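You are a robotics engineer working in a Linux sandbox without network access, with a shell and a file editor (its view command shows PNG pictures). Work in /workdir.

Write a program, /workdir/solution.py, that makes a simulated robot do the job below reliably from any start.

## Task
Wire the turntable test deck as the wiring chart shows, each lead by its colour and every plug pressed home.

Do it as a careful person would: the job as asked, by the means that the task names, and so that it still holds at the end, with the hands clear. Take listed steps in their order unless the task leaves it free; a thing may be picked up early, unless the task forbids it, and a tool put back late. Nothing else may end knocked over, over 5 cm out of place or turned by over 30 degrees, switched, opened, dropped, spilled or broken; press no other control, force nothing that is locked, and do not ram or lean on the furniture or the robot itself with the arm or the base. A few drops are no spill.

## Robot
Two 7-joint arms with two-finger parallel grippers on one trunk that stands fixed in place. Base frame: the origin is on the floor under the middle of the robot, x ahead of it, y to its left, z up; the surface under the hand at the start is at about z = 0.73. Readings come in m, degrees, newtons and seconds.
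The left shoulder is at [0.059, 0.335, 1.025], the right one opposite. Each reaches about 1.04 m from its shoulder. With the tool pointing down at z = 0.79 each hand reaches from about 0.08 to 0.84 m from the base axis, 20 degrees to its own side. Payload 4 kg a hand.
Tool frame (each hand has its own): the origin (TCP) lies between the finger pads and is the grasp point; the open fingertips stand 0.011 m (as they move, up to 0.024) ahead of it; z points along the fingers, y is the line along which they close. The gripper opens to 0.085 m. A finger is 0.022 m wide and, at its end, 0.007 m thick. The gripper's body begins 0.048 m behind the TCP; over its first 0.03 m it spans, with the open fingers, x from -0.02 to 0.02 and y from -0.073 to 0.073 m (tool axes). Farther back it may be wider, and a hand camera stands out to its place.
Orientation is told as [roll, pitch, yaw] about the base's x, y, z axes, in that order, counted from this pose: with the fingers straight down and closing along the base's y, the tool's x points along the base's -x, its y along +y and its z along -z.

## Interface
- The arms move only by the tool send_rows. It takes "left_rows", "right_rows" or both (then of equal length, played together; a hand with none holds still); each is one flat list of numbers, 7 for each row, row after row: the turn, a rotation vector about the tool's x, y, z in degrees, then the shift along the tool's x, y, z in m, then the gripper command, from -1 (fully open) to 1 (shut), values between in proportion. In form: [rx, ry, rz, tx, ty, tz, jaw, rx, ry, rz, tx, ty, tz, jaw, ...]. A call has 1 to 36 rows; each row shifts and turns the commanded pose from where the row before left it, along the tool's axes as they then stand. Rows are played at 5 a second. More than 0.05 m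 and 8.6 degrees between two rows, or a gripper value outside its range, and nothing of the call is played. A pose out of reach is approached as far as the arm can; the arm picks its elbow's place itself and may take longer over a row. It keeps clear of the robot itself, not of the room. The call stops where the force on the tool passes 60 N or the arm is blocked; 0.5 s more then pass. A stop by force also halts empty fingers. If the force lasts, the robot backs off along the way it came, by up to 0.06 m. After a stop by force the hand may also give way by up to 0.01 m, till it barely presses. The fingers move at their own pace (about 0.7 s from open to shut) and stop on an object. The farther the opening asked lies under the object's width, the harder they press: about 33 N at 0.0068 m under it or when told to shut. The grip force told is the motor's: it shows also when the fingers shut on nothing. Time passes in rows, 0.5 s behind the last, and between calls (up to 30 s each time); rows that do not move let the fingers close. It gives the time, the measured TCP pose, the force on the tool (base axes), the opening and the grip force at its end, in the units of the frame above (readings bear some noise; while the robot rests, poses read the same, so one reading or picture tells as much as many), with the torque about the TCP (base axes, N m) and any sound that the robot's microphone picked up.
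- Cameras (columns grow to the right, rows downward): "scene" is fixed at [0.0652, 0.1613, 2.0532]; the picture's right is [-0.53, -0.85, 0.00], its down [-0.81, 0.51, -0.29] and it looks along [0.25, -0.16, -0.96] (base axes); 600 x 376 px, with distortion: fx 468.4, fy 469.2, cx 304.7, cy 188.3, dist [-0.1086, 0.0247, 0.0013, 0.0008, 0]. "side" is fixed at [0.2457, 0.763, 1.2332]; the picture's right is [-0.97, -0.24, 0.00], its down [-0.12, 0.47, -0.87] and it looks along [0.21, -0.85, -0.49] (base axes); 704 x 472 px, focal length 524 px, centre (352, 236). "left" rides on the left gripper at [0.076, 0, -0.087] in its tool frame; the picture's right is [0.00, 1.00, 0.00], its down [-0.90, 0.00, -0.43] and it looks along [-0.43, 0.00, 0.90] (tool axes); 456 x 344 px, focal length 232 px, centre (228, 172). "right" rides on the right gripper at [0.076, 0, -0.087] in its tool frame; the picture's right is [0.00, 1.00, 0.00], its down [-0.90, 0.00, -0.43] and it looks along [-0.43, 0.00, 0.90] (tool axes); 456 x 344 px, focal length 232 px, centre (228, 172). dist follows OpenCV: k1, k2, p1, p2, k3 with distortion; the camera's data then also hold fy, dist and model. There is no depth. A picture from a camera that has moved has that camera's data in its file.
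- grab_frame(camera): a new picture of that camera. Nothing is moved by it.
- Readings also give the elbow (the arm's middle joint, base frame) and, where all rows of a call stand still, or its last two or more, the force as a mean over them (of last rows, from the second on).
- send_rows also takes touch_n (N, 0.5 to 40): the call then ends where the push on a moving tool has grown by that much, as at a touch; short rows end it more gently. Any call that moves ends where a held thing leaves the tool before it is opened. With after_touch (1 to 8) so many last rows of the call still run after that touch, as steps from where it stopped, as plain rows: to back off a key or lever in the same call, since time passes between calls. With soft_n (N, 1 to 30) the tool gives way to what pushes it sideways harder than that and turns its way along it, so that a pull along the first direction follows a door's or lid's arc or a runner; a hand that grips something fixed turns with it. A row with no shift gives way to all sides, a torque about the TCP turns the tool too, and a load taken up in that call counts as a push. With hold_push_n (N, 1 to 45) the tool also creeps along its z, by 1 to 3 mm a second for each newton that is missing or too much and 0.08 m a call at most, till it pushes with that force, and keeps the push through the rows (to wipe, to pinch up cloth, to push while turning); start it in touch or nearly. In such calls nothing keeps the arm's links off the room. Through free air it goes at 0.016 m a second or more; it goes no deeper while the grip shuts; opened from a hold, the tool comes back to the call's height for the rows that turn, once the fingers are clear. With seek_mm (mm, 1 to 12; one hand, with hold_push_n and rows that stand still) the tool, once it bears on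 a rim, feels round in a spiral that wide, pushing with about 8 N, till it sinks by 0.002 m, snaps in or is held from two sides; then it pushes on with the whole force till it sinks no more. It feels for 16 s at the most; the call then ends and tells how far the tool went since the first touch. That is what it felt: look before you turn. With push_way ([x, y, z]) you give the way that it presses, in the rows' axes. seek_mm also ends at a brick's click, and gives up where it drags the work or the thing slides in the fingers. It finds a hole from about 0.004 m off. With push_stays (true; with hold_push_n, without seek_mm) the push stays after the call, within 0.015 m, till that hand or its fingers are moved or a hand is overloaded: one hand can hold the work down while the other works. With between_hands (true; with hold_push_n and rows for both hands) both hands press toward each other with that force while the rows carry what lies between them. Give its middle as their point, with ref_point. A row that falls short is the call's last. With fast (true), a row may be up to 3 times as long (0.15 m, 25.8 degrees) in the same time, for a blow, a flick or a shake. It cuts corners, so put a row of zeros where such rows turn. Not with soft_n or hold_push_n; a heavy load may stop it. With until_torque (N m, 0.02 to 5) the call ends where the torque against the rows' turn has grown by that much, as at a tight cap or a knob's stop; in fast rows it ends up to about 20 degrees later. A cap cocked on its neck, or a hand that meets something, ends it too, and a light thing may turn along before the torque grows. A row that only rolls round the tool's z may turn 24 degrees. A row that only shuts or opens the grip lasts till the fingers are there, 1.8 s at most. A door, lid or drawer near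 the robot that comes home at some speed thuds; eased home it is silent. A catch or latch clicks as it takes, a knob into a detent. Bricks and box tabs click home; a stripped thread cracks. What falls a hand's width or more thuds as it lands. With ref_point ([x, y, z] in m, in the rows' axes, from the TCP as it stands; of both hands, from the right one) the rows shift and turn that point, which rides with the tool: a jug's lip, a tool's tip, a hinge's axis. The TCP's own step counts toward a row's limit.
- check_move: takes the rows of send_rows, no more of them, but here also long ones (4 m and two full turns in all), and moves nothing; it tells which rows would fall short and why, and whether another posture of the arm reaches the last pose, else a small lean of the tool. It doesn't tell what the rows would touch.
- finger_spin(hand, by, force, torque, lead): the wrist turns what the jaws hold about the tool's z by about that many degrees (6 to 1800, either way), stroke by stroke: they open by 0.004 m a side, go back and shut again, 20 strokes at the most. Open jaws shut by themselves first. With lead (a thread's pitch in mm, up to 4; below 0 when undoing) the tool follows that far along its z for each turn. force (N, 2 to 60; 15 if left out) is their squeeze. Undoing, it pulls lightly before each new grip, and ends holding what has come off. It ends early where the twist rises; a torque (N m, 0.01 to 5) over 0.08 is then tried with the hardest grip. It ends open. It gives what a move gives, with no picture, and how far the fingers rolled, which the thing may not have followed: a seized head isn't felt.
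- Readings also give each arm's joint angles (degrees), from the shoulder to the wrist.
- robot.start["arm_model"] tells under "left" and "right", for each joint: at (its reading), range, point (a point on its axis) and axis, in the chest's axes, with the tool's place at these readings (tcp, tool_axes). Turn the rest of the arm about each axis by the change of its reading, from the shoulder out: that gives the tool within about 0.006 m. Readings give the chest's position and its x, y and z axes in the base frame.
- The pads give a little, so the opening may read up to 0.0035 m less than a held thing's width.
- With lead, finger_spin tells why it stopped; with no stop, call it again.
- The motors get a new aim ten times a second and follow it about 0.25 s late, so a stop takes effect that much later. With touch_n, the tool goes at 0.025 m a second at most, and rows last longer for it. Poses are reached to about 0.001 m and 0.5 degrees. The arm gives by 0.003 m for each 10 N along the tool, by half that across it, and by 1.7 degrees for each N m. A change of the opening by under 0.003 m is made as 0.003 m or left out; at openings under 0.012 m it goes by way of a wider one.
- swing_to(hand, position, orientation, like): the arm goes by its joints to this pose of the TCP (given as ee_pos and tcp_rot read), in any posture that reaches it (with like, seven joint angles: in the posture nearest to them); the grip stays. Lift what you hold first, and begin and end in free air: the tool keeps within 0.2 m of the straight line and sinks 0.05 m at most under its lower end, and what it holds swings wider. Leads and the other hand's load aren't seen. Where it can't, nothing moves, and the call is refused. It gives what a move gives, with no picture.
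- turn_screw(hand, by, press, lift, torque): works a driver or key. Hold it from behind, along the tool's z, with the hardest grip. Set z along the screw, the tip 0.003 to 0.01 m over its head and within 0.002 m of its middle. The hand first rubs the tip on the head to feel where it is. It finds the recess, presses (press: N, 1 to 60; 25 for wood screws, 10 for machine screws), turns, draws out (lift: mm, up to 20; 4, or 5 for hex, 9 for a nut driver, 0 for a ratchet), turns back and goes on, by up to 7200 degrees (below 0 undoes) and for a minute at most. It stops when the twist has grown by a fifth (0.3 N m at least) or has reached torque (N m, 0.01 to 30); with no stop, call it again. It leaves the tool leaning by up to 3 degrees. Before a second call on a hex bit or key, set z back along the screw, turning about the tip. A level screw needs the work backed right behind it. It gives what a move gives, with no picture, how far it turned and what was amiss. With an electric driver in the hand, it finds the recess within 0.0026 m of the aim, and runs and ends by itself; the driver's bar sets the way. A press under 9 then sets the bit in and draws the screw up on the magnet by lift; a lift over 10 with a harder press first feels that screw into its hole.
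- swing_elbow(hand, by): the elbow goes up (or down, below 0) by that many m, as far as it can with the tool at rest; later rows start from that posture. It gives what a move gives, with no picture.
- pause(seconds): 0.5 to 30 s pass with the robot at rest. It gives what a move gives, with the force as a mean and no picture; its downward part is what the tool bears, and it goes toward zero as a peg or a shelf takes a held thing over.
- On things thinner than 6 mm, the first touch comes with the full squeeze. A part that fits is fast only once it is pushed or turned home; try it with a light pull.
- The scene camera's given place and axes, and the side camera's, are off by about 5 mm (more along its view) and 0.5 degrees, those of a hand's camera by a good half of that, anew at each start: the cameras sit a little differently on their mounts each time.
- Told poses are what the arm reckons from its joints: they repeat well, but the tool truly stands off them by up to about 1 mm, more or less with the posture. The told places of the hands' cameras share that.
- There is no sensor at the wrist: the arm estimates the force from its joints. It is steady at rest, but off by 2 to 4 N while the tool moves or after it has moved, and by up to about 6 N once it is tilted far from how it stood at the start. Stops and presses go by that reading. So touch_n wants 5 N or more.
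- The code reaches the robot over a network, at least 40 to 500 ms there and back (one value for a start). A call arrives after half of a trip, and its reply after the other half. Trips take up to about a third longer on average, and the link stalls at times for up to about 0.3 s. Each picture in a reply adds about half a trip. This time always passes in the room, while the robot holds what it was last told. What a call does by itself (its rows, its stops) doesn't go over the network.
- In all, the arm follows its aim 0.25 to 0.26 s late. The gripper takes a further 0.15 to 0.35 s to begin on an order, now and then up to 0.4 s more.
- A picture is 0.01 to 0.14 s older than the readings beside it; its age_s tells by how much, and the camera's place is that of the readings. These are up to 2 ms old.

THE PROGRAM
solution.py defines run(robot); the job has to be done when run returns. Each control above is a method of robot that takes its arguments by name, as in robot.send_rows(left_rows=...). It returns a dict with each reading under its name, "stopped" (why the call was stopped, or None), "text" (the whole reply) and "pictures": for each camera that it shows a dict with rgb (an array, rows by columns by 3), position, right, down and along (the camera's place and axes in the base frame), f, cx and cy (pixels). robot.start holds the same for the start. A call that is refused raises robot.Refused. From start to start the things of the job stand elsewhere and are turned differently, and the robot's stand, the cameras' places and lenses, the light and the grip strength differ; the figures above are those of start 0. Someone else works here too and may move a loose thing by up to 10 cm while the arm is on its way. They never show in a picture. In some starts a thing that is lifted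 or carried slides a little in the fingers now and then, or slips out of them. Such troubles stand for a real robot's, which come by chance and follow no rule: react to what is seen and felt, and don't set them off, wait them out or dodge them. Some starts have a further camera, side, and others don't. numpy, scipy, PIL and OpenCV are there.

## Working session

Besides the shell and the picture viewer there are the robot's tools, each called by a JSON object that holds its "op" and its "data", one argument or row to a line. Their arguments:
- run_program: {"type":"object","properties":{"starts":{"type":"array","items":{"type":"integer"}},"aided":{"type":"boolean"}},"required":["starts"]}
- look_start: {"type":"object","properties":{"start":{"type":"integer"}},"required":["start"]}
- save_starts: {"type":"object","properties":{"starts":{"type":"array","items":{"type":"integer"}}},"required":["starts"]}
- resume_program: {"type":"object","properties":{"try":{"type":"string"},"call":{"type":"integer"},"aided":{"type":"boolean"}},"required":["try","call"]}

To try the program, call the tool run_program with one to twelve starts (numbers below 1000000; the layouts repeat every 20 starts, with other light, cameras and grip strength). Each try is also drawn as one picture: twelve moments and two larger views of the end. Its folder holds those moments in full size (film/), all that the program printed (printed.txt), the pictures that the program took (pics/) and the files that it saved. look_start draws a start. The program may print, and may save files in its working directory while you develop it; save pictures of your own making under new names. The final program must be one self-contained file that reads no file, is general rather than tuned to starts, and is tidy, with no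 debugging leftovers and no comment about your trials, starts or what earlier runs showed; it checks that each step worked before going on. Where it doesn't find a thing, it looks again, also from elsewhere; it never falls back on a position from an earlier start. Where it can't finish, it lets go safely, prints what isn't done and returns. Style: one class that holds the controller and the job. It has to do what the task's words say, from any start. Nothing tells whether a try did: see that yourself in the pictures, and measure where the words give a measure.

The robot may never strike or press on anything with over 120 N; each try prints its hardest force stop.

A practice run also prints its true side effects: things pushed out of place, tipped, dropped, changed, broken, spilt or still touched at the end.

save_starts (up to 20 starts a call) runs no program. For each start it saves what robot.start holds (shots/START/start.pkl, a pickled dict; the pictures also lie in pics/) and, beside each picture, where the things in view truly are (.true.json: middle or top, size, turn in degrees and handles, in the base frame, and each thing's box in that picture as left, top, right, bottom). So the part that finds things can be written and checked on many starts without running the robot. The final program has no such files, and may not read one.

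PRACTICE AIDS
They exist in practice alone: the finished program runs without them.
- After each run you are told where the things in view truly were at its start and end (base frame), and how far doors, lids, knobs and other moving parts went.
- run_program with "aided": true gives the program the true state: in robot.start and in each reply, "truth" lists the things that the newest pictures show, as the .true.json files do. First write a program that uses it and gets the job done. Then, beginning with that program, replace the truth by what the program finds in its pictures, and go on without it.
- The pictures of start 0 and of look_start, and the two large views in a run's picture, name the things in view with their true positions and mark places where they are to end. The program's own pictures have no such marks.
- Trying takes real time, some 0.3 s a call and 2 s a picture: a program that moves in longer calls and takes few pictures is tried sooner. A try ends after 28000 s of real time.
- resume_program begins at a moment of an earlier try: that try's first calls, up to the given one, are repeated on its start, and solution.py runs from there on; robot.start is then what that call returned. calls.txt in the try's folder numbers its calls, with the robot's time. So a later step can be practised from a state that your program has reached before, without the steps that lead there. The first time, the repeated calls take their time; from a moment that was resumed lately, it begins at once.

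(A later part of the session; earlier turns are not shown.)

```bash
cd /workdir && wc -l dev/*.py && cat dev/core.py
```

```text
   62 dev/aid.py
  707 dev/core.py
   81 dev/proto1.py
  850 total
"""Wires the turntable test deck as its chart shows.

A pose is (x, y, z, pitch, yaw) in metres and degrees; the fingers always close along a level line.
A plug is (x, y, z, dip, yaw) of its body's middle: at dip 0 and yaw 0 its pin points at the robot,
at dip 90 it points down.  The slant of a grip is the angle between the fingers and the plug.
"""
from types import SimpleNamespace

import cv2
import numpy as np
from scipy.optimize import least_squares
from scipy.spatial.transform import Rotation

SIDES = {"left": 1, "right": -1}
TOOL_DOWN = np.diag([-1.0, 1.0, -1.0])
CAMERA = np.array([0.076, 0.0, -0.087])
FINGER_HEEL = np.array([-0.011, 0.0, 0.024])
WIDE = 0.085
READY_JOINTS = [-50.0, 17.0, -62.0, 105.0, 16.0, 70.0, 150.0]

TABLE = 0.730
TRAVEL = 0.97
DECK_TOP = 0.742
DECK_HALF = (0.090, 0.1475)
SOCKET_TOP = 0.758
SOCKETS = {"L": (-0.045, 0.115), "N": (-0.045, 0.075), "B": (-0.045, -0.015),
           "A": (-0.045, -0.115), "IN": (0.045, 0.118), "OUT": (0.045, 0.046),
           "COM": (0.0277, -0.035), "NO": (0.0277, -0.075), "NC": (0.0277, -0.115)}
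ROUND_PARTS = [(-0.045, -0.065, 0.025, 0.760), (-0.034, -0.065, 0.004, 0.771), (0.045, 0.082, 0.011, 0.766)]
SQUARE_PARTS = [(-0.045, 0.095, 0.010, 0.010, 0.754), (0.070, -0.075, 0.018, 0.008, 0.760)]
CHART_HALF_WIDTH, CHART_DEPTH, CHART_HEIGHT, CHART_RUN = 0.21, 0.193, 0.265, 0.16

BODY, THICK, PIN = 0.026, 0.012, 0.010
LEASH = 0.17

MAP_CORNER, MAP_CELL, MAP_SHAPE = np.array([0.10, -0.75]), 0.002, (450, 750)


class Trouble(Exception):
    """A step did not work; the job looks again and goes on from what it sees."""


class DeckWiring:
    def __init__(self, robot):
        self.robot = robot
        self.reading = robot.start
        self.arms = {hand: self.arm_model(hand) for hand in SIDES}
        self.aim, self.pose = {}, {}
        for hand in SIDES:
            self.resume(hand, 0.0)
        self.jaw = dict.fromkeys(SIDES, -1.0)
        self.mount = {hand: np.zeros(6) for hand in SIDES}
        self.deck = self.chart = self.floor = None
        self.wiring = {}
        self.seated = {}
        self.lying = {}
        self.cells = np.moveaxis(np.indices(MAP_SHAPE), 0, -1) * MAP_CELL + MAP_CORNER
        self.hull = self.hand_hull()

    # ---- geometry

    @staticmethod
    def turn(pose):
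        """The tool's axes at a pose."""
        cp, cy = np.cos(np.radians(pose[3:5]))
        sp, sy = np.sin(np.radians(pose[3:5]))
        return np.array([[-cy * cp, -sy, -cy * sp], [-sy * cp, cy, -sy * sp], [sp, 0.0, -cp]])

    @staticmethod
    def placed(frame, points):
        """Points given in a level frame (x, y, yaw in radians), in the base frame."""
        c, s = np.cos(frame[2]), np.sin(frame[2])
        return np.asarray(points) @ np.array([[c, s, 0], [-s, c, 0], [0, 0, 1]]) + [frame[0], frame[1], 0]

    @staticmethod
    def raised(pose, by):
        return pose + np.array([0, 0, by, 0, 0])

    @staticmethod
    def steps(start, ways, stride, swing):
        """The poses along straight legs through the given ones."""
        poses = []
        for way in ways:
            leg = way - start
            count = int(np.ceil(max(np.linalg.norm(leg[:3]) / stride, np.hypot(*leg[3:]) / swing, 1e-6)))
            poses += [start + leg * (i + 1) / count for i in range(count)]
            start = way
        return poses

    def socket(self, name):
        return self.placed(self.deck, [*SOCKETS[name], SOCKET_TOP])

    def pointing(self, plug):
        return self.turn(plug * [1, 1, 1, -1, 1])[:, 0]

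    @staticmethod
    def nominal_hold(slant):
        """Where a plug's middle sits in the tool: the fingers end short of its front and underside."""
        s, c = np.sin(np.radians(slant)), np.cos(np.radians(slant))
        middle = FINGER_HEEL + 0.005 * np.array([c, 0, -s]) + (0.022 * s + 0.0025 - BODY / 2) * np.array([s, 0, c])
        return SimpleNamespace(slant=slant, middle=middle)

    def holding(self, plug, hold):
        """The tool's pose that puts a held plug at the given place."""
        pose = np.array([0, 0, 0, 90 - hold.slant - plug[3], plug[4]])
        pose[:3] = plug[:3] - self.turn(pose) @ hold.middle
        return pose

    def upright(self, name, yaw, lift=0.0):
        """A plug standing in a socket, or that far over its seat."""
        return np.array([*(self.socket(name) + [0, 0, BODY / 2 + lift]), 90, yaw])

    # ---- room and clearance

    @staticmethod
    def hand_hull():
        """Points on one finger (from its inner face), and on the rest of the hand."""
        def block(x, y, z, pitch):
            axes = [np.linspace(a, b, int(np.ceil(abs(b - a) / pitch)) + 1) for a, b in (x, y, z)]
            grid = np.stack(np.meshgrid(*axes, indexing="ij"), -1)
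            skin = np.ones(grid.shape[:3], bool)
            skin[1:-1, 1:-1, 1:-1] = False
            return grid[skin] / 1000

        def tube(radius, first, last):
            angle, z = np.meshgrid(np.radians(np.arange(0, 360, 20)), np.arange(first, last - 1, -15))
            return np.stack([radius * np.cos(angle), radius * np.sin(angle), z], -1).reshape(-1, 3) / 1000

        finger = np.vstack([block((-11, 11), (0, 7), (-14, 24), 4), block((-8, 8), (7, 15), (-14, 16), 5),
                            block((-14, 14), (0, 33), (-30, -12), 7)])
        body = np.vstack([block((-20, 20), (-70, 70), (-78, -48), 10), block((-57, -33), (-19, 19), (-108, -82), 8),
                          block((66, 96), (-15, 15), (-113, -84), 8), block((37, 78), (-47, 47), (-152, -127), 12),
                          tube(38, -78, -255), tube(55, -260, -365)])
        return finger, body

    def height_map(self, but=None):
        """Heights of all that is rigid, without the lying plug that is to be taken."""
        heights = np.full(MAP_SHAPE, TABLE, np.float32)

        def local(frame):
            c, s = np.cos(frame[2]), np.sin(frame[2])
            offset = self.cells - frame[:2]
            return offset @ [c, s], offset @ [-s, c]

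        def rise(where, top):
            np.maximum(heights, np.where(where, top, 0), out=heights)

        if self.deck is not None:
            x, y = local(self.deck)
            sockets = [(*at, 0.010, 0.010, SOCKET_TOP) for at in SOCKETS.values()]
            for px, py, hx, hy, top in [(0, 0, *DECK_HALF, DECK_TOP)] + SQUARE_PARTS + sockets:
                rise((abs(x - px) < hx + 0.002) & (abs(y - py) < hy + 0.002), top)
            for px, py, radius, top in ROUND_PARTS:
                rise(np.hypot(x - px, y - py) < radius + 0.002, top)
            for name in self.seated:
                rise(np.hypot(x - SOCKETS[name][0], y - SOCKETS[name][1]) < 0.010, SOCKET_TOP + BODY + 0.025)
        if self.chart is not None:
            x, y = local(self.chart)
            rise((x > -0.015) & (x < CHART_DEPTH + 0.015) & (abs(y) < CHART_HALF_WIDTH + 0.015),
                 TABLE + np.minimum((x + 0.02) / CHART_RUN, 1.04) * CHART_HEIGHT)
        for plugs in self.lying.values():
            for plug in plugs:
                if but is None or np.linalg.norm(plug[:3] - but[:3]) > 0.010:
                    x, y = local([plug[0], plug[1], np.radians(plug[4])])
                    rise((abs(x) < 0.020) & (abs(y) < 0.0075), plug[2] + THICK / 2)
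        return SimpleNamespace(near=heights, wide=cv2.dilate(heights, np.ones((5, 5), np.uint8)))

    @staticmethod
    def cell_values(grid, points):
        index = np.rint((points[..., :2] - MAP_CORNER) / MAP_CELL).astype(int)
        return grid[np.clip(index[..., 0], 0, MAP_SHAPE[0] - 1), np.clip(index[..., 1], 0, MAP_SHAPE[1] - 1)]

    def hand_points(self, pose, gap):
        finger = self.hull[0] + [0, gap / 2, 0]
        axes = self.turn(pose)
        return np.vstack([finger, finger * [1, -1, 1]]) @ axes.T + pose[:3], self.hull[1] @ axes.T + pose[:3]

    def is_clear(self, room, pose, gap):
        fingers, body = self.hand_points(pose, gap)
        return bool(np.min(fingers[:, 2] - self.cell_values(room.near, fingers)) > -0.0005
                    and np.min(body[:, 2] - self.cell_values(room.wide, body)) > 0.004)

    def brushing(self, pose, gap):
        """How much of the hand is among the cords that rise from the seated plugs."""
        points = np.vstack(self.hand_points(pose, gap))
        cost = 0.0
        for name in self.seated:
            offset = points - self.socket(name)
            cost += np.sum(np.exp(-(np.hypot(offset[:, 0], offset[:, 1]) / 0.035) ** 2) * (offset[:, 2] < 0.11))
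        return cost / 30

    # ---- arm model

    def arm_model(self, hand):
        start = self.robot.start
        model = start["arm_model"][hand]
        chest, origin = np.array(start["chest axes"]).T, np.array(start["chest position"])
        axes = np.array(model["axis"]) @ chest.T
        return SimpleNamespace(zero=np.radians(model["at"]), points=np.array(model["point"]) @ chest.T + origin,
                               axes=axes / np.linalg.norm(axes, axis=1, keepdims=True),
                               tcp=chest @ model["tcp"] + origin, tool=chest @ np.array(model["tool_axes"]).T,
                               limits=np.radians(model["range"]).T + np.radians([[2], [-2]]))

    def joints(self, hand):
        return np.radians(self.reading[f"{hand}_joint angles"])

    def chain(self, hand, joints):
        """The tool's place and axes, and the joints' places and axes."""
        arm = self.arms[hand]
        turn, shift = np.eye(3), np.zeros(3)
        points, axes = np.empty((7, 3)), np.empty((7, 3))
        for i, angle in enumerate(joints - arm.zero):
            points[i], axes[i] = turn @ arm.points[i] + shift, turn @ arm.axes[i]
            turn = turn @ cv2.Rodrigues(arm.axes[i] * angle)[0]
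            shift = points[i] - turn @ arm.points[i]
        return turn @ arm.tcp + shift, turn @ arm.tool, points, axes

    def rehearse(self, hand, joints, start, ways, room, gap):
        """Follows a path with the arm's model; gives the last joint angles and the strain, or None."""
        low, high = self.arms[hand].limits
        strain = 0.0
        for pose in self.steps(start, ways, 0.04, 10):
            if not self.is_clear(room, pose, gap):
                return None
            wanted = self.turn(pose)
            for _ in range(6):
                tcp, tool, points, axes = self.chain(hand, joints)
                miss = np.r_[pose[:3] - tcp, cv2.Rodrigues(wanted @ tool.T)[0].ravel()]
                if np.abs(miss).max() < 0.002:
                    break
                jacobian = np.vstack([np.cross(axes, tcp - points).T, axes.T])
                free = np.ones(7)
                for _ in range(2):
                    usable = jacobian * free
                    change = usable.T @ np.linalg.solve(usable @ usable.T + 1e-5 * np.eye(6), miss)
                    free[((joints >= high) & (change > 0)) | ((joints <= low) & (change < 0))] = 0
                joints = np.clip(joints + change / max(1, np.abs(change).max() / 0.4), low, high)
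            else:
                return None
            elbow = points[3]
            forearm = np.linspace(elbow, points[5], 8)
            from_mast = min(np.hypot(*point[:2]) for point in forearm)
            if elbow[2] < 1.08 or from_mast < 0.11 or np.min(forearm[:, 2] - self.cell_values(room.wide, forearm)) < 0.08:
                return None
            margin = np.degrees(np.minimum(joints - low, high - joints).min())
            strain = max(strain, max(0, 1 - margin / 8) + max(0, 1.2 - elbow[2]) * 10 + max(0, 0.17 - from_mast) * 20
                         + max(0, 1 - abs(np.degrees(joints[5])) / 15) + max(0, 1 - np.degrees(joints[3]) / 30) * 3)
        return joints, strain

    # ---- motion

    def measured(self, hand):
        turn = Rotation.from_euler("xyz", self.reading[f"{hand}_tcp_rot"], degrees=True).as_matrix()
        return np.array(self.reading[f"{hand}_ee_pos"]), turn @ TOOL_DOWN

    def resume(self, hand, near_yaw):
        """Takes the measured pose as the commanded one."""
        place, axes = self.aim[hand] = self.measured(hand)
        yaw = np.degrees(np.arctan2(-axes[0, 1], axes[1, 1]))
        self.pose[hand] = np.array([*place, np.degrees(np.arctan2(axes[2, 0], -axes[2, 2])),
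                                    near_yaw + (yaw - near_yaw + 180) % 360 - 180])

    def send(self, hand, rows, **options):
        self.reading = self.robot.send_rows(**{f"{hand}_rows": [float(v) for row in rows for v in row]}, **options)
        if self.reading["stopped"]:
            self.resume(hand, self.pose[hand][4])
        return not self.reading["stopped"]

    def rows_through(self, aim, poses, jaw):
        rows = []
        for pose in poses:
            axes = self.turn(pose)
            rows.append([*np.degrees(cv2.Rodrigues(aim[1].T @ axes)[0].ravel()), *aim[1].T @ (pose[:3] - aim[0]), jaw])
            aim = pose[:3], axes
        return rows

    def move(self, hand, *ways, stride=0.04, swing=7.5, **options):
        """Goes through the poses; tells whether it got to the last one without a stop."""
        poses = self.steps(self.pose[hand], ways, stride, swing) + [ways[-1]]
        for first in range(0, len(poses), 36):
            part = poses[first:first + 36]
            rows = self.rows_through(self.aim[hand], part, self.jaw[hand])
            self.aim[hand], self.pose[hand] = (part[-1][:3], self.turn(part[-1])), part[-1]
            if not self.send(hand, rows, **options):
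                return False
        return True

    def go(self, hand, *ways, **options):
        """A move that has to arrive."""
        if not self.move(hand, *ways, **options):
            raise Trouble(f"the {hand} hand was stopped: {self.reading['stopped']}")
        place, axes = self.measured(hand)
        if np.linalg.norm(place - ways[-1][:3]) > 0.006 or np.abs(axes - self.turn(ways[-1])).max() > 0.05:
            raise Trouble(f"the {hand} hand fell short")

    def in_reach(self, hand, ways):
        """Asks the robot whether it would follow a path from where the hand is."""
        rows = self.rows_through(self.aim[hand], self.steps(self.pose[hand], ways, 0.25, 20), self.jaw[hand])
        try:
            reply = self.robot.check_move(**{f"{hand}_rows": [float(v) for row in rows[:36] for v in row]})
        except self.robot.Refused:
            return False
        return "fall short" not in reply["text"]

    def set_jaw(self, hand, gap):
        self.jaw[hand] = 1 - 2 * gap / WIDE
        self.send(hand, [[0] * 6 + [self.jaw[hand]]] * 3)
        return self.reading[f"{hand}_finger_gap"]

    def overhead(self, start, goal):
        """A way from one pose to another over all that stands on the deck."""
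        if np.linalg.norm(goal[:2] - start[:2]) < 0.03 and abs(goal[4] - start[4]) < 15:
            return [goal]
        level = max(0.90, min(start[2], goal[2]))
        return [self.raised(start, max(0, level - start[2])), self.raised(goal, max(0, level - goal[2])), goal]
< truncated lines 321-433 >
...e([self.deck, *self.mount.values()]), loss="soft_l1", x_scale=0.001)
            self.deck, self.mount = fit.x[:3], dict(zip(SIDES, fit.x[3:].reshape(2, 6)))
        return np.median(np.abs(fit.fun)) < 2

    def study_deck(self):
        views = []
        for hand, side in SIDES.items():
            self.go(hand, np.array([0.47, 0.2 * side, 1.04, 20, 0]))
            views.append(self.look(hand))
        self.deck, score = self.find_deck(views)
        if score < 0.4:
            raise Trouble("the deck was not found")
        middle = self.placed(self.deck, [0, 0, SOCKET_TOP])
        views = []
        for hand, side in SIDES.items():
            self.take_turn(hand)
            for pitch, yaw, distance in ((10, 0, 0.24), (-10, 70, 0.24), (-5, 140, 0.26), (-25, 10, 0.23)):
                self.go(hand, self.viewpoint(middle, pitch, yaw * side, distance))
                views.append(self.look(hand))
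        if not self.calibrate(views):
            raise Trouble("the sockets were not found")

    # ---- planning

    def insertions(self, room, name, hold):
        """The tool's yaws at which a held plug can be pressed into a socket, each with its cost."""
        options = []
        for yaw in range(-180, 180, 15):
            pose = self.holding(self.upright(name, yaw), hold)
            if self.is_clear(room, self.raised(pose, 0.001), 0.022) and self.is_clear(room, self.withdrawn(pose), 0.022):
                options.append((self.brushing(pose, 0.022) + abs(yaw) / 180, yaw))
        return options

    def withdrawn(self, pose, by=0.04):
        return pose - by * np.r_[self.turn(pose)[:, 2], 0, 0]

    def hovering(self, grip):
        return self.raised(self.withdrawn(grip, 0.025), 0.025)

    def landing_way(self, name):
        """The direction from a socket in which the lead's other plug is best laid down."""
        room = self.height_map()
        options = []
        for yaw in range(-120, 121, 10):
            away = self.pointing(np.array([0, 0, 0, 0, yaw]))
            spot = self.socket(name) + away * LEASH
            around = spot + np.stack([*np.mgrid[-4:5, -4:5] * 0.012, np.zeros((9, 9))], -1)
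            line = self.socket(name) + np.outer(np.linspace(0.02, LEASH, 30), away)
            cost = 8 * np.mean(self.cell_values(room.near, around) > TABLE + 0.001) + abs(yaw) / 180
            cost += 8 * np.mean(around[..., 0] < self.deck[0] - 0.225)
            cost += 3 * np.mean(self.cell_values(room.wide, line) > DECK_TOP + 0.005)
            cost += sum(2 * np.exp(-np.min(np.linalg.norm(line - self.socket(other), axis=1)) ** 2 / 0.04 ** 2)
                        for other in self.seated)
            lying = np.array([spot[0], spot[1], TABLE + THICK / 2, 0, yaw])
            cost += 0 if self.is_clear(room, self.holding(lying, self.nominal_hold(50)), 0.026) else 1
            options.append((cost, yaw))
        return self.pointing(np.array([0, 0, 0, 0, min(options)[1]]))

    def carrying(self, plug, name, yaw, hold, landing):
        """The way of a plug from where it was taken to just over its socket."""
        over = self.upright(name, yaw, PIN + 0.05)
        if landing is None:
            lifted = self.raised(plug, 0.05)
            half = (lifted + over) / 2
            half[2] = max(lifted[2], over[2]) + 0.01
            plugs = [lifted, half, over]
        else:
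            hanging = self.upright(name, yaw, 0.19) + np.r_[landing * (LEASH - 0.02), 0, 0]
            lifted = np.array([*plug[:2], hanging[2] + 0.03, plug[3], plug[4]])
            plugs = [lifted, hanging, self.raised(hanging, -0.06), over]
        return [self.holding(at, hold) for at in plugs + [self.upright(name, yaw, PIN + 0.004)]]

    def turns_for(self, hand, yaw):
        """The yaw as this wrist can reach it: the left one turns to the left, the right one to the right."""
        side = SIDES[hand]
        return side * ((side * yaw + 55) % 360 - 55)

    def plan_insertion(self, hand, joints, grip, plug, name, hold, landing, room, tries):
        plans = []
        options = [(cost + abs(self.turns_for(hand, yaw) - plug[4]) / 120, self.turns_for(hand, yaw))
                   for cost, yaw in self.insertions(room, name, hold)]
        for cost, yaw in sorted(options)[:tries]:
            if plans and cost > plans[0][0]:
                break
            outcome = self.rehearse(hand, joints, grip, self.carrying(plug, name, yaw, hold, landing), room, THICK)
            if outcome:
                plans = sorted(plans + [(cost + outcome[1], yaw)])
        return plans

    def plan_grips(self, plug, slants, room):
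        """Each grip by which a hand gets to a lying plug."""
        for slant in slants:
            hold = self.nominal_hold(slant)
            for hand in SIDES:
                turned = np.r_[plug[:4], self.turns_for(hand, plug[4])]
                grip = self.holding(turned, hold)
                gap = next((gap for gap in (0.028, 0.023, 0.018) if self.is_clear(room, grip, gap)), None)
                if gap is None:
                    continue
                joints, start = self.start_of(hand)
                ways = self.overhead(start, self.hovering(grip)) + [self.raised(grip, 0.02), grip]
                outcome = self.rehearse(hand, joints, start, ways, room, gap)
                if outcome:
                    cost = outcome[1] + self.brushing(grip, gap) + (0.028 - gap) * 100
                    yield SimpleNamespace(hand=hand, plug=turned, hold=hold, grip=grip, gap=gap, joints=outcome[0],
                                          cost=cost, yaw=None)

    def plan_direct(self, plug, name, landing):
        """The best grip that takes a lying plug and presses it in without a change of grip."""
        room = self.height_map(plug)
        plans = []
        for plan in self.plan_grips(plug, (45, 52, 58, 39), room):
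            options = self.plan_insertion(plan.hand, plan.joints, plan.grip, plan.plug, name, plan.hold, landing, room, 8)
            if options:
                plan.cost += options[0][0] + abs(plan.hold.slant - 45) / 20
                plan.yaw = options[0][1]
                plans.append(plan)
        return min(plans, key=lambda plan: plan.cost, default=None)

    def plan_staging(self, hand, joints, start, plug, hold, name, partner, landing, room):
        """A place on the bench where a held plug can be laid down and gripped anew for its socket."""
        new_hold = self.nominal_hold(45)
        spots = []
        for x in np.arange(-0.21, 0.05, 0.03):
            for y in np.arange(-0.33, 0.34, 0.03):
                at = self.placed(self.deck, [x, y, TABLE + THICK / 2])
                if partner and not 0.07 < np.linalg.norm((at - self.socket(partner))[:2]) < LEASH - 0.02:
                    continue
                around = at + np.stack([*np.mgrid[-3:4, -3:4] * 0.009, np.zeros((7, 7))], -1)
                if self.cell_values(room.near, around).max() > TABLE + 0.001:
                    continue
                for yaw in range(-50, 300, 20):
                    spot = np.array([*at, 0, yaw * SIDES[hand]])
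                    cost = np.linalg.norm(at - plug[:3]) * 5 + abs(spot[4] - plug[4]) / 120 + abs(yaw) / 120
                    if partner:
                        away = (at - self.socket(partner))[:2]
                        cost += max(0, 0.3 - self.pointing(spot)[:2] @ away / np.linalg.norm(away)) * 4
                    spots.append((cost, spot))
        clear = []
        for cost, spot in sorted(spots, key=lambda option: option[0])[:400]:
            regrip = self.holding(spot, new_hold)
            if self.is_clear(room, regrip, 0.022):
                clear.append((cost + self.brushing(regrip, 0.022), spot))
        for cost, spot in sorted(clear, key=lambda option: option[0])[:25]:
            lifted = np.array([*plug[:2], max(plug[2] + 0.03, 0.79), plug[3], plug[4]])
            ways = [self.holding(at, hold) for at in (lifted, np.r_[spot[:2], lifted[2], spot[3:]], spot)]
            regrip = [self.holding(spot, self.nominal_hold(slant)) for slant in np.linspace(hold.slant, 45, 7)]
            outcome = self.rehearse(hand, joints, start, ways + regrip[1:], room, 0.016)
            if outcome and self.plan_insertion(hand, outcome[0], regrip[-1], spot, name, new_hold, landing, room, 6):
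                return SimpleNamespace(cost=cost + outcome[1], spot=spot, ways=ways, regrip=regrip[1:])
        return None

    def plan_staged(self, plug, name, partner, landing):
        """The best steep grip that brings a lying plug to a better place."""
        room = self.height_map(plug)
        slants = [slant for slant in (90, 75, 60, 45) if 90 - slant - plug[3] > -35]
        for plan in sorted(self.plan_grips(plug, slants, room), key=lambda plan: plan.cost)[:4]:
            if self.plan_staging(plan.hand, plan.joints, plan.grip, plan.plug, plan.hold, name, partner, landing, room):
                return plan
        return None

    # ---- handling

    def check_grip(self, hand):
        gap = self.reading[f"{hand}_finger_gap"]
        if abs(gap - THICK) > 0.0015:
            raise Trouble(f"the fingers are {gap * 1000:.1f} mm apart, so they hold no plug squarely")

    def close_on(self, hand, plug):
        """Shuts the fingers on a plug and tells how it sits in them."""
        self.set_jaw(hand, 0)
        self.check_grip(hand)
        place, axes = self.measured(hand)
        middle, along = axes.T @ (plug[:3] - place), axes.T @ self.pointing(plug)
        return SimpleNamespace(slant=np.degrees(np.arctan2(along[0], along[2])), middle=middle * [1, 0, 1])

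    def pick(self, plan, colour):
        hand = plan.hand
        self.take_turn(hand)
        self.jaw[hand] = 1 - 2 * plan.gap / WIDE
        self.go(hand, *self.overhead(self.pose[hand], self.hovering(plan.grip)))
        plug = self.confirm(hand, colour, plan.plug)
        grip = self.holding(plug, plan.hold)
        self.go(hand, self.raised(grip, 0.02), stride=0.02)
        self.move(hand, grip, stride=0.005, touch_n=8)
        if self.pose[hand][2] > grip[2] + 0.003:
            raise Trouble("the fingers met something over the plug")
        return plug, self.close_on(hand, plug)

    def regrip(self, hand, plug, hold, name, partner, landing, colour):
        """Lays a held plug down and takes it at the slant for inserting, keeping it between the fingers."""
        room = self.height_map()
        plan = self.plan_staging(hand, self.joints(hand), self.pose[hand], plug, hold, name, partner, landing, room)
        if plan is None:
            raise Trouble("no place to lay the plug down")
        self.go(hand, *plan.ways[:-1], self.raised(plan.ways[-1], 0.012), stride=0.02, swing=6)
        self.check_grip(hand)
        self.move(hand, plan.ways[-1], stride=0.004, touch_n=6)
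        self.set_jaw(hand, 0.016)
        self.go(hand, *plan.regrip, stride=0.01, swing=6)
        self.after_regrip(hand, colour, plan.spot)
        return plan.spot, self.close_on(hand, plan.spot)

    def press_home(self, hand, name, yaw, hold):
        """Feels for the hole, presses the plug in and tells whether it went home."""
        along = [float(np.sin(np.radians(hold.slant))), 0.0, float(np.cos(np.radians(hold.slant)))]
        self.send(hand, [[0] * 6 + [1]] * 3, hold_push_n=30, seek_mm=5, push_way=along)
        self.resume(hand, yaw)
        snapped = "snap" in str(self.reading.get("heard"))
        place, axes = self.measured(hand)
        depth = (self.upright(name, yaw)[:3] - place - axes @ hold.middle)[2]
        self.note("press", name, snapped, np.round((self.upright(name, yaw)[:3] - place - axes @ hold.middle) * 1000, 1),
                  self.pose[hand][3] + hold.slant, self.reading["stopped"], self.reading.get("heard"), self.reading.get(f"the {hand} tool went since the first touch"))
        return snapped and depth > -0.004

    def insert(self, hand, plug, hold, name, landing):
        room = self.height_map()
        for _, yaw in self.plan_insertion(hand, self.joints(hand), self.pose[hand], plug, name, hold, landing, room, 12):
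            ways = self.carrying(plug, name, yaw, hold, landing)
            if self.in_reach(hand, ways):
                break
        else:
            raise Trouble("the socket is out of reach")
        self.note("insert", hand, name, yaw, hold)
        for way in ways[:-1]:
            self.go(hand, way, stride=0.025, swing=7)
            self.check_grip(hand)
        self.go(hand, ways[-1], stride=0.012)
        self.check_grip(hand)
        self.moment("over")
        if not self.press_home(hand, name, yaw, hold):
            raise Trouble(f"the plug did not go home in {name}")

    def let_go(self, hand):
        self.set_jaw(hand, 0.022)
        back = self.withdrawn(self.pose[hand])
        self.move(hand, back, self.raised(self.withdrawn(back, 0.03), 0.05), stride=0.015)

    def connect(self, colour, name, partner):
        """Takes a free plug of this colour and presses it into the socket."""
        plugs = self.locate(colour, partner)
        landing = None if partner else self.landing_way(name)
        plans = [plan for plug in plugs if (plan := self.plan_direct(plug, name, landing))]
        if not plans:
            plans = [plan for plug in plugs if (plan := self.plan_staged(plug, name, partner, landing))]
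        if not plans:
            raise Trouble(f"no {colour} plug can be taken")
        plan = min(plans, key=lambda plan: plan.cost)
        self.note("plan", colour, name, plan.hand, np.round(plan.plug, 3), plan.hold.slant, plan.gap, plan.yaw, round(plan.cost, 2), landing)
        try:
            plug, hold = self.pick(plan, colour)
            self.moment("picked")
            self.lying[colour] = []
            if plan.yaw is None:
                plug, hold = self.regrip(plan.hand, plug, hold, name, partner, landing, colour)
                self.moment("regripped")
            self.insert(plan.hand, plug, hold, name, landing)
            self.seated[name] = colour
        finally:
            self.let_go(plan.hand)
            self.park(plan.hand)
            self.moment("left")

    def work(self):
        self.study_deck()
        self.study_chart()
        leads = sorted(self.wiring, key=lambda colour: -sum(SOCKETS[name][0] for name in self.wiring[colour]))
        for colour in leads:
            first, second = sorted(self.wiring[colour], key=lambda name: (-SOCKETS[name][0], -abs(SOCKETS[name][1])))
            for name, partner in ((first, None), (second, first)):
                for attempt in range(3):
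                    try:
                        self.connect(colour, name, partner)
                        break
                    except Trouble as trouble:
                        self.note("TROUBLE", colour, name, trouble)
                        print(f"{colour} lead, socket {name}: {trouble}")
                else:
                    break
        print("seated", self.seated)
```

```bash
cd /workdir && cat dev/aid.py && cat dev/proto1.py && ls runs runs/007_start0 runs/007_start0/pics && cat tmp/m.py
```

```text
import pickle, time
class Dev(DeckWiring):
    n=0
    t0=time.time()
    def note(self,*a):
        with open('log.txt','a') as f: print(f"[{self.reading['clock']:.0f} {time.time()-self.t0:.0f}]",*a,file=f)
    def truth(self): return self.robot.grab_frame(camera='left')['truth']
    def moment(self,tag):
        self.n+=1
        r=self.robot.grab_frame(camera='side' if 'side' in self.robot.start['pictures'] else 'scene')
        p=list(r['pictures'].values())[0]
        cv2.imwrite(f'm{self.n:03d}_{tag}.jpg',np.asarray(p['rgb'])[:,:,::-1])
        if 'truth' in r: self.note('moment',self.n,tag,[(t['name'][:3],t['centre'],t['yaw'],t['tilt']) for t in r['truth'] if t['name']==getattr(self,'cur','')+' plug'])
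    def true_plugs(self,T,colour):
        out=[]
        for t in T:
            if t['name']==colour+' plug':
                p=np.array([*t['centre'],90-t['tilt'],t['yaw']+90.0]); p[4]=(p[4]+180)%360-180
                p[:3]-=0.005*self.pointing(p)
                if not any(np.linalg.norm(p[:3]-self.upright(n,0)[:3])<0.008 for n in self.seated): out.append(p)
        return out
    def study_chart(self):
        t=[t for t in self.robot.start['truth'] if t['name']=='wiring chart'][0]
        yaw=np.radians(t['yaw']+90)
        self.chart=np.array([t['centre'][0]-0.0965*np.cos(yaw),t['centre'][1]-0.0965*np.sin(yaw),yaw])
        self.wiring={'black':('L','IN'),'red':('OUT','COM'),'yellow':('NO','A'),'blue':('N','B')}
        for h in SIDES: self.park(h)
    def save(self,view,tag):
        self.n+=1
        pickle.dump((dict(vars(view),rgb=view.rgb.astype('u1')),dict(mount=self.mount,deck=self.deck,chart=self.chart,seated=dict(self.seated),colour=self.cur,gap=self.reading[view.hand+'_finger_gap'],tool=self.measured(view.hand)),self.truth()),open(f'v{self.n:03d}_{tag}.pkl','wb'))
    def locate(self,colour,partner):
        self.cur=colour
        T=self.truth()
        self.lying={c:self.true_plugs(T,c) for c in self.wiring}
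        at=np.mean([p[:3] for p in self.lying[colour]],0)
        hand='left' if at[1]>0 else 'right'
        self.take_turn(hand)
        for pitch,dy in((15,0.05),(-10,-0.05)):
            v=self.viewpoint(at+[0,dy*SIDES[hand],0],pitch,0,0.24)
            self.go(hand,v); self.save(self.look(hand),'close')
        self.park(hand)
        T=self.truth()
        self.lying={c:self.true_plugs(T,c) for c in self.wiring}
        return self.lying[colour]
    def confirm(self,hand,colour,plug):
        self.save(self.look(hand),'hover')
        p=min(self.true_plugs(self.truth(),colour),key=lambda p:np.linalg.norm(p[:3]-plug[:3]))
        p[4]=plug[4]+(p[4]-plug[4]+180)%360-180
        self.note('confirm',np.round((p-plug)*[1e3,1e3,1e3,1,1],1))
        if np.linalg.norm(p[:3]-plug[:3])>0.015: raise Trouble('moved')
        return p
    def after_regrip(self,hand,colour,spot):
        self.save(self.look(hand),'cage')
        p=min(self.true_plugs(self.truth(),colour),key=lambda p:np.linalg.norm(p[:3]-spot[:3]))
        p[4]=spot[4]+(p[4]-spot[4]+180)%360-180
        self.note('caged',np.round(spot,3),np.round((p-spot)*[1e3,1e3,1e3,1,1],1))
    def press_home(self,hand,name,yaw,hold):
        self.save(self.look(hand),'over')
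        return super().press_home(hand,name,yaw,hold)
def run(robot):
    Dev(robot).work()
import pickle,numpy as np,cv2,time
from scipy.optimize import least_squares
from scipy.spatial.transform import Rotation as Rot
SOCK=dict(A=(-.045,-.115),B=(-.045,-.015),N=(-.045,.075),L=(-.045,.115),NC=(.028,-.115),NO=(.028,-.075),COM=(.028,-.035),OUT=(.045,.046),IN=(.045,.115))
ZS=0.758
def cam(p,e):
    R=np.array([p['right'],p['down'],p['along']]).T
    U,_,V=np.linalg.svd(R);R=U@V
    return p['position']+R@e[:3],R@Rot.from_rotvec(e[3:]).as_matrix()
def proj(p,X,e=np.zeros(6)):
    c,R=cam(p,e);Y=(X-c)@R
    return Y[...,:2]/Y[...,2:]*p['f']+[p['cx']-.5,p['cy']-.5]
def samp(m,uv,fill=0):
    uv=uv.astype('f4');sh=uv.shape[:-1];uv=uv.reshape(-1,sh[-1],2)
    return cv2.remap(m,uv,None,cv2.INTER_LINEAR,borderValue=fill).reshape(sh)
def place(d,P):
    P=np.asarray(P);c,s=np.cos(d[2]),np.sin(d[2])
    return P@np.array([[c,s,0],[-s,c,0],[0,0,1]])+[d[0],d[1],0]
def load(s,n): return pickle.load(open(f'runs/006_start{s}/{n}.pkl','rb'))[0]
def deckness(p):
    L=np.log(cv2.GaussianBlur(p['rgb'].astype('f4'),(0,0),1)+6)
    c=L[...,2]-L[...,0]
    t=np.median(c[:200][c[:200]>0.15])
    m=np.clip((t-c)/0.25,0,1)*2-1
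    m[205:]=0
    return m.astype('f4')
def coarse(views):
    P=[];W=[]
    for off,w in((-.006,1),(.006,-1)):
        a,b=.09+off,.1475+off
        for t in np.linspace(-.9,.9,8):
            P+=[(a,t*b,.742),(-a,t*b,.742),(t*a,b,.742),(t*a,-b,.742)];W+=[w]*4
    xs,ys=np.meshgrid(np.arange(.35,.65,.003),np.arange(-.2,.2,.003));G=np.stack([xs.ravel(),ys.ravel(),0*xs.ravel()],1)
    best=(-1,)
    ms=[deckness(p) for p in views]
    for yaw in np.radians(np.arange(-12,13,2)):
        X=G[:,None]+place((0,0,yaw),P)
        sc=sum(samp(m,proj(p,X))@W for p,m in zip(views,ms))/len(W)
        sc=cv2.GaussianBlur(sc.reshape(xs.shape),(0,0),1.5).ravel()
        i=sc.argmax()
        if sc[i]>best[0]: best=(sc[i],np.array([*G[i,:2],yaw]))
    return best
g=np.arange(-60,61)*.00025;GX,GY=np.meshgrid(g,g);PATCH=np.stack([GX,GY,0*GX],-1)
r=np.hypot(GX,GY)[32:-32,32:-32]
T=np.clip((r-.003)/.001+.5,0,1).astype('f4')
def hole(p,X,e,rad):
    uv=proj(p,X+PATCH,e)
    c=uv[60,60]
    if not(8<c[0]<448 and 8<c[1]<195): return None
    im=samp(p['rgb'].astype('f4').mean(2),uv,0)
    m=cv2.matchTemplate(im,T,cv2.TM_CCOEFF_NORMED)
    m[np.hypot(GX,GY)[28:-28,28:-28]>rad]=-1
    i,j=np.unravel_index(m.argmax(),m.shape)
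    if m[i,j]<.8: return None
    return uv[i+28,j+28],m[i,j]
def solve(obs,d,E,S,free=False):
    def f(x):
        Sx=S+(x[15:].reshape(-1,3) if free else 0)
        o=[(proj(p,place(x[:3],Sx[k]),x[3+6*h:9+6*h])-uv)/.5 for p,h,k,uv in obs]
        return np.r_[np.ravel(o),x[3:15]/np.tile([.003]*3+[.005]*3,2),x[15:]/.01]
    r=least_squares(f,np.r_[d,E.ravel(),np.zeros(27 if free else 0)],loss='soft_l1',x_scale=.001)
    return r.x[:3],r.x[3:15].reshape(2,6),r
if __name__=='__main__':
  S=np.array([[*v,ZS] for v in SOCK.values()]);A=[]
  for s in range(12):
    t=time.time()
    sc,d=coarse([load(s,h+'_survey') for h in('left','right')]);d0=d.copy()
    E=np.zeros((2,6))
    for rad in(.008,.003):
        obs=[]
        for hi,h in enumerate(('left','right')):
            for n in('top','c0','c1','c2','c3'):
                p=load(s,f'{h}_{n}')
                for k in range(9):
                    o=hole(p,place(d,S[k]),E[hi],rad)
                    if o: obs.append((p,hi,k,o[0]))
        d,E,r=solve(obs,d,E,S)
    d,E,r=solve(obs,d,E,S,True)
    Sx=S+r.x[15:].reshape(-1,3);Sx[:,:2]-=Sx[3,:2]-S[3,:2];A.append(Sx)
    print(s,round(sc,2),np.round(d0,3),np.round(d,4),len(obs),'rms px',np.round(.5*np.sqrt(np.mean(r.fun[:2*len(obs)]**2)),2),np.round(E[:,:3].ravel()*1e3,1),np.round(np.degrees(E[:,3:]).ravel(),2),round(time.time()-t,1))
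  print(np.round(np.mean(A,0)*1e3,1),np.round(np.std(A,0)*1e3,1))
runs:
002_start5
003_start0
004_start0
005_start0
006_start0
006_start1
006_start10
006_start11
006_start2
006_start3
006_start4
006_start5
006_start6
006_start7
006_start8
006_start9
007_start0

runs/007_start0:
calls.txt
film
film.png
pics
printed.txt
solution.py

runs/007_start0/pics:
000_left.json
000_left.png
000_right.json
000_right.png
000_scene.json
000_scene.png
000_side.json
000_side.png
002_left.json
002_left.png
004_right.json
004_right.png
010_left.json
010_left.png
013_left.json
013_left.png
015_left.json
015_left.png
018_left.json
018_left.png
025_right.json
025_right.png
027_right.json
027_right.png
030_right.json
030_right.png
032_right.json
032_right.png
import sys,cv2,numpy as np,pickle
# usage: m.py out cols scale files...
out,cols,sc=sys.argv[1],int(sys.argv[2]),float(sys.argv[3])
ims=[]
for f in sys.argv[4:]:
    if f.endswith('.pkl'):
        d=pickle.load(open(f,'rb')); d=d[0] if isinstance(d,(tuple,list)) else d
        im=d['rgb'][:,:,::-1]
    else: im=cv2.imread(f)
    im=cv2.resize(im,None,fx=sc,fy=sc,interpolation=cv2.INTER_CUBIC).copy()
    cv2.putText(im,f.split('/')[-1],(5,18),0,0.55,(0,0,255),2)
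    ims.append(im)
H=max(i.shape[0] for i in ims);W=max(i.shape[1] for i in ims)
ims=[cv2.copyMakeBorder(i,0,H-i.shape[0],0,W-i.shape[1],0) for i in ims]
while len(ims)%cols: ims.append(ims[0]*0)
cv2.imwrite(out,np.vstack([np.hstack(ims[j:j+cols]) for j in range(0,len(ims),cols)]))
```

```bash
cd /workdir && sed -n 318,436p dev/core.py; cat runs/007_start0/pics/010_left.json; python tmp/m.py tmp/a.png 4 1 runs/007_start0/pics/0{02,04,10,13,15,18,25,27,30,32}_*.png
```

```text
        return np.array([0.36, 0.36 * SIDES[hand], 1.02, 0, 0])

    def park(self, hand):
        """Lifts a hand to its side of the bench and gives the arm its usual posture back."""
        ready = self.ready_pose(hand)
        if np.abs(self.pose[hand] - ready).max() < 1e-6:
            return
        self.jaw[hand] = -1.0
        self.move(hand, self.raised(self.pose[hand], max(0, TRAVEL - self.pose[hand][2])), ready)
        if np.abs(np.degrees(self.joints(hand)) - READY_JOINTS).max() > 25:
            try:
                self.reading = self.robot.swing_to(hand=hand, position=list(ready[:3]), orientation=[0, 0, 0],
                                                   like=READY_JOINTS)
                self.resume(hand, 0.0)
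                self.move(hand, ready)
            except self.robot.Refused:
                pass

    def take_turn(self, hand):
        for other in SIDES:
            if other != hand:
                self.park(other)

    def start_of(self, hand):
        return self.joints(hand), self.pose[hand]

    # ---- pictures

    def look(self, hand):
        picture = self.robot.grab_frame(camera=hand)["pictures"][hand]
        u, _, v = np.linalg.svd(np.array([picture["right"], picture["down"], picture["along"]]).T)
        return SimpleNamespace(hand=hand, rgb=np.asarray(picture["rgb"], np.float32), axes=u @ v,
                               place=np.array(picture["position"]), f=picture["f"],
                               centre=np.array([picture["cx"], picture["cy"]]) - 0.5)

    def viewpoint(self, target, pitch, yaw, distance):
        """The pose that shows a point in the part of the picture that the fingers leave free."""
        pose = np.array([0, 0, 0, pitch, yaw], float)
        pose[:3] = target - self.turn(pose) @ (CAMERA + distance * np.array([-0.2, 0, 0.98]))
        return pose

    def project(self, view, points, mount=None):
        mount = self.mount[view.hand] if mount is None else mount
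        seen = ((points - view.place) @ view.axes - mount[:3]) @ cv2.Rodrigues(mount[3:])[0]
        return seen[..., :2] / np.maximum(seen[..., 2:], 0.01) * view.f + view.centre

    @staticmethod
    def sample(image, pixels, outside=0.0):
        flat = pixels.astype(np.float32).reshape(-1, pixels.shape[-2], 2)
        return cv2.remap(image, flat, None, cv2.INTER_LINEAR, borderValue=outside).reshape(pixels.shape[:-1])

    def best_frame(self, evidence, xs, ys, yaws):
        """The level frame in which a thing's marks (view, image, points, weights) fit best."""
        grid = np.stack(np.meshgrid(xs, ys, [0.0], indexing="ij"), -1).reshape(-1, 1, 3)
        best, frame = -np.inf, None
        for yaw in np.radians(yaws):
            score = sum(self.sample(image, self.project(view, grid + self.placed((0, 0, yaw), points))) @ weights
                        for view, image, points, weights in evidence)
            score = cv2.GaussianBlur(score.reshape(len(xs), len(ys)), (0, 0), 1.0).ravel()
            if score.max() > best:
                best, frame = score.max(), np.array([*grid[score.argmax(), 0, :2], yaw])
        return frame, best

    # ---- the deck

    def find_deck(self, views):
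        points, weights = [], []
        for offset, weight in ((-0.006, 1), (0.006, -1)):
            a, b = DECK_HALF[0] + offset, DECK_HALF[1] + offset
            for t in np.linspace(-0.9, 0.9, 8):
                points += [(x, y, DECK_TOP) for x, y in ((a, t * b), (-a, t * b), (t * a, b), (t * a, -b))]
                weights += [weight / 64] * 4
        evidence = []
        for view in views:
            logs = np.log(cv2.GaussianBlur(view.rgb, (0, 0), 1) + 6)
            blueness = logs[..., 2] - logs[..., 0]
            table = np.median(blueness[:200][blueness[:200] > 0.15])
            grey = np.clip((table - blueness) / 0.25, 0, 1) * 2 - 1
            grey[205:] = 0
            evidence.append((view, grey, points, np.array(weights)))
        return self.best_frame(evidence, np.arange(0.33, 0.67, 0.003), np.arange(-0.25, 0.25, 0.003), range(-15, 16, 3))

    def find_hole(self, view, name, radius):
        """The pixel of a socket's hole, if it shows within the radius of where it is expected."""
        x, y = np.mgrid[-60:61, -60:61] * 0.00025
        pixels = self.project(view, self.socket(name) + np.stack([x, y, 0 * x], -1))
        if not (8 < pixels[60, 60, 0] < view.rgb.shape[1] - 8 and 8 < pixels[60, 60, 1] < 195):
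            return None
        distance = np.hypot(x, y).astype(np.float32)
        disc = np.clip(distance[32:-32, 32:-32] * 1000 - 2.5, 0, 1)
        match = cv2.matchTemplate(self.sample(view.rgb.mean(2), pixels), disc, cv2.TM_CCOEFF_NORMED)
        match[distance[28:-28, 28:-28] > radius] = 0
        i, j = np.unravel_index(match.argmax(), match.shape)
        return pixels[i + 28, j + 28] if match[i, j] > 0.8 else None

    def calibrate(self, views):
        """Fits the deck's place and the cameras' seats on their mounts to the sockets' holes."""
        doubt = np.tile(np.repeat([0.003, 0.005], 3), 2)
        for radius in (0.008, 0.003):
            sights = [(view, name, self.find_hole(view, name, radius)) for view in views for name in SOCKETS]
            sights = [sight for sight in sights if sight[2] is not None]
            if min(sum(view.hand == hand for view, _, _ in sights) for hand in SIDES) < 12:
                return False

            def misfit(x):
                mounts = dict(zip(SIDES, x[3:].reshape(2, 6)))
                errors = [self.project(view, self.placed(x, [*SOCKETS[name], SOCKET_TOP]), mounts[view.hand]) - pixel
                          for view, name, pixel in sights]
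                return np.r_[np.ravel(errors) / 0.5, x[3:] / doubt]

            fit = least_squares(misfit, np.concatenate([self.deck, *self.mount.values()]), loss="soft_l1", x_scale=0.001)
            self.deck, self.mount = fit.x[:3], dict(zip(SIDES, fit.x[3:].reshape(2, 6)))
        return np.median(np.abs(fit.fun)) < 2

    def study_deck(self):
        views = []
        for hand, side in SIDES.items():
            self.go(hand, np.array([0.47, 0.2 * side, 1.04, 20, 0]))
            views.append(self.look(hand))
{"position": [0.4289, -0.0013, 0.9979], "right": [0.0015, 1.0, 0.0005], "down": [0.9644, -0.0015, 0.2643], "along": [0.2643, 0.0001, -0.9644], "f": 232.2, "cx": 228.0, "cy": 172.0, "age_s": 0.038}
```

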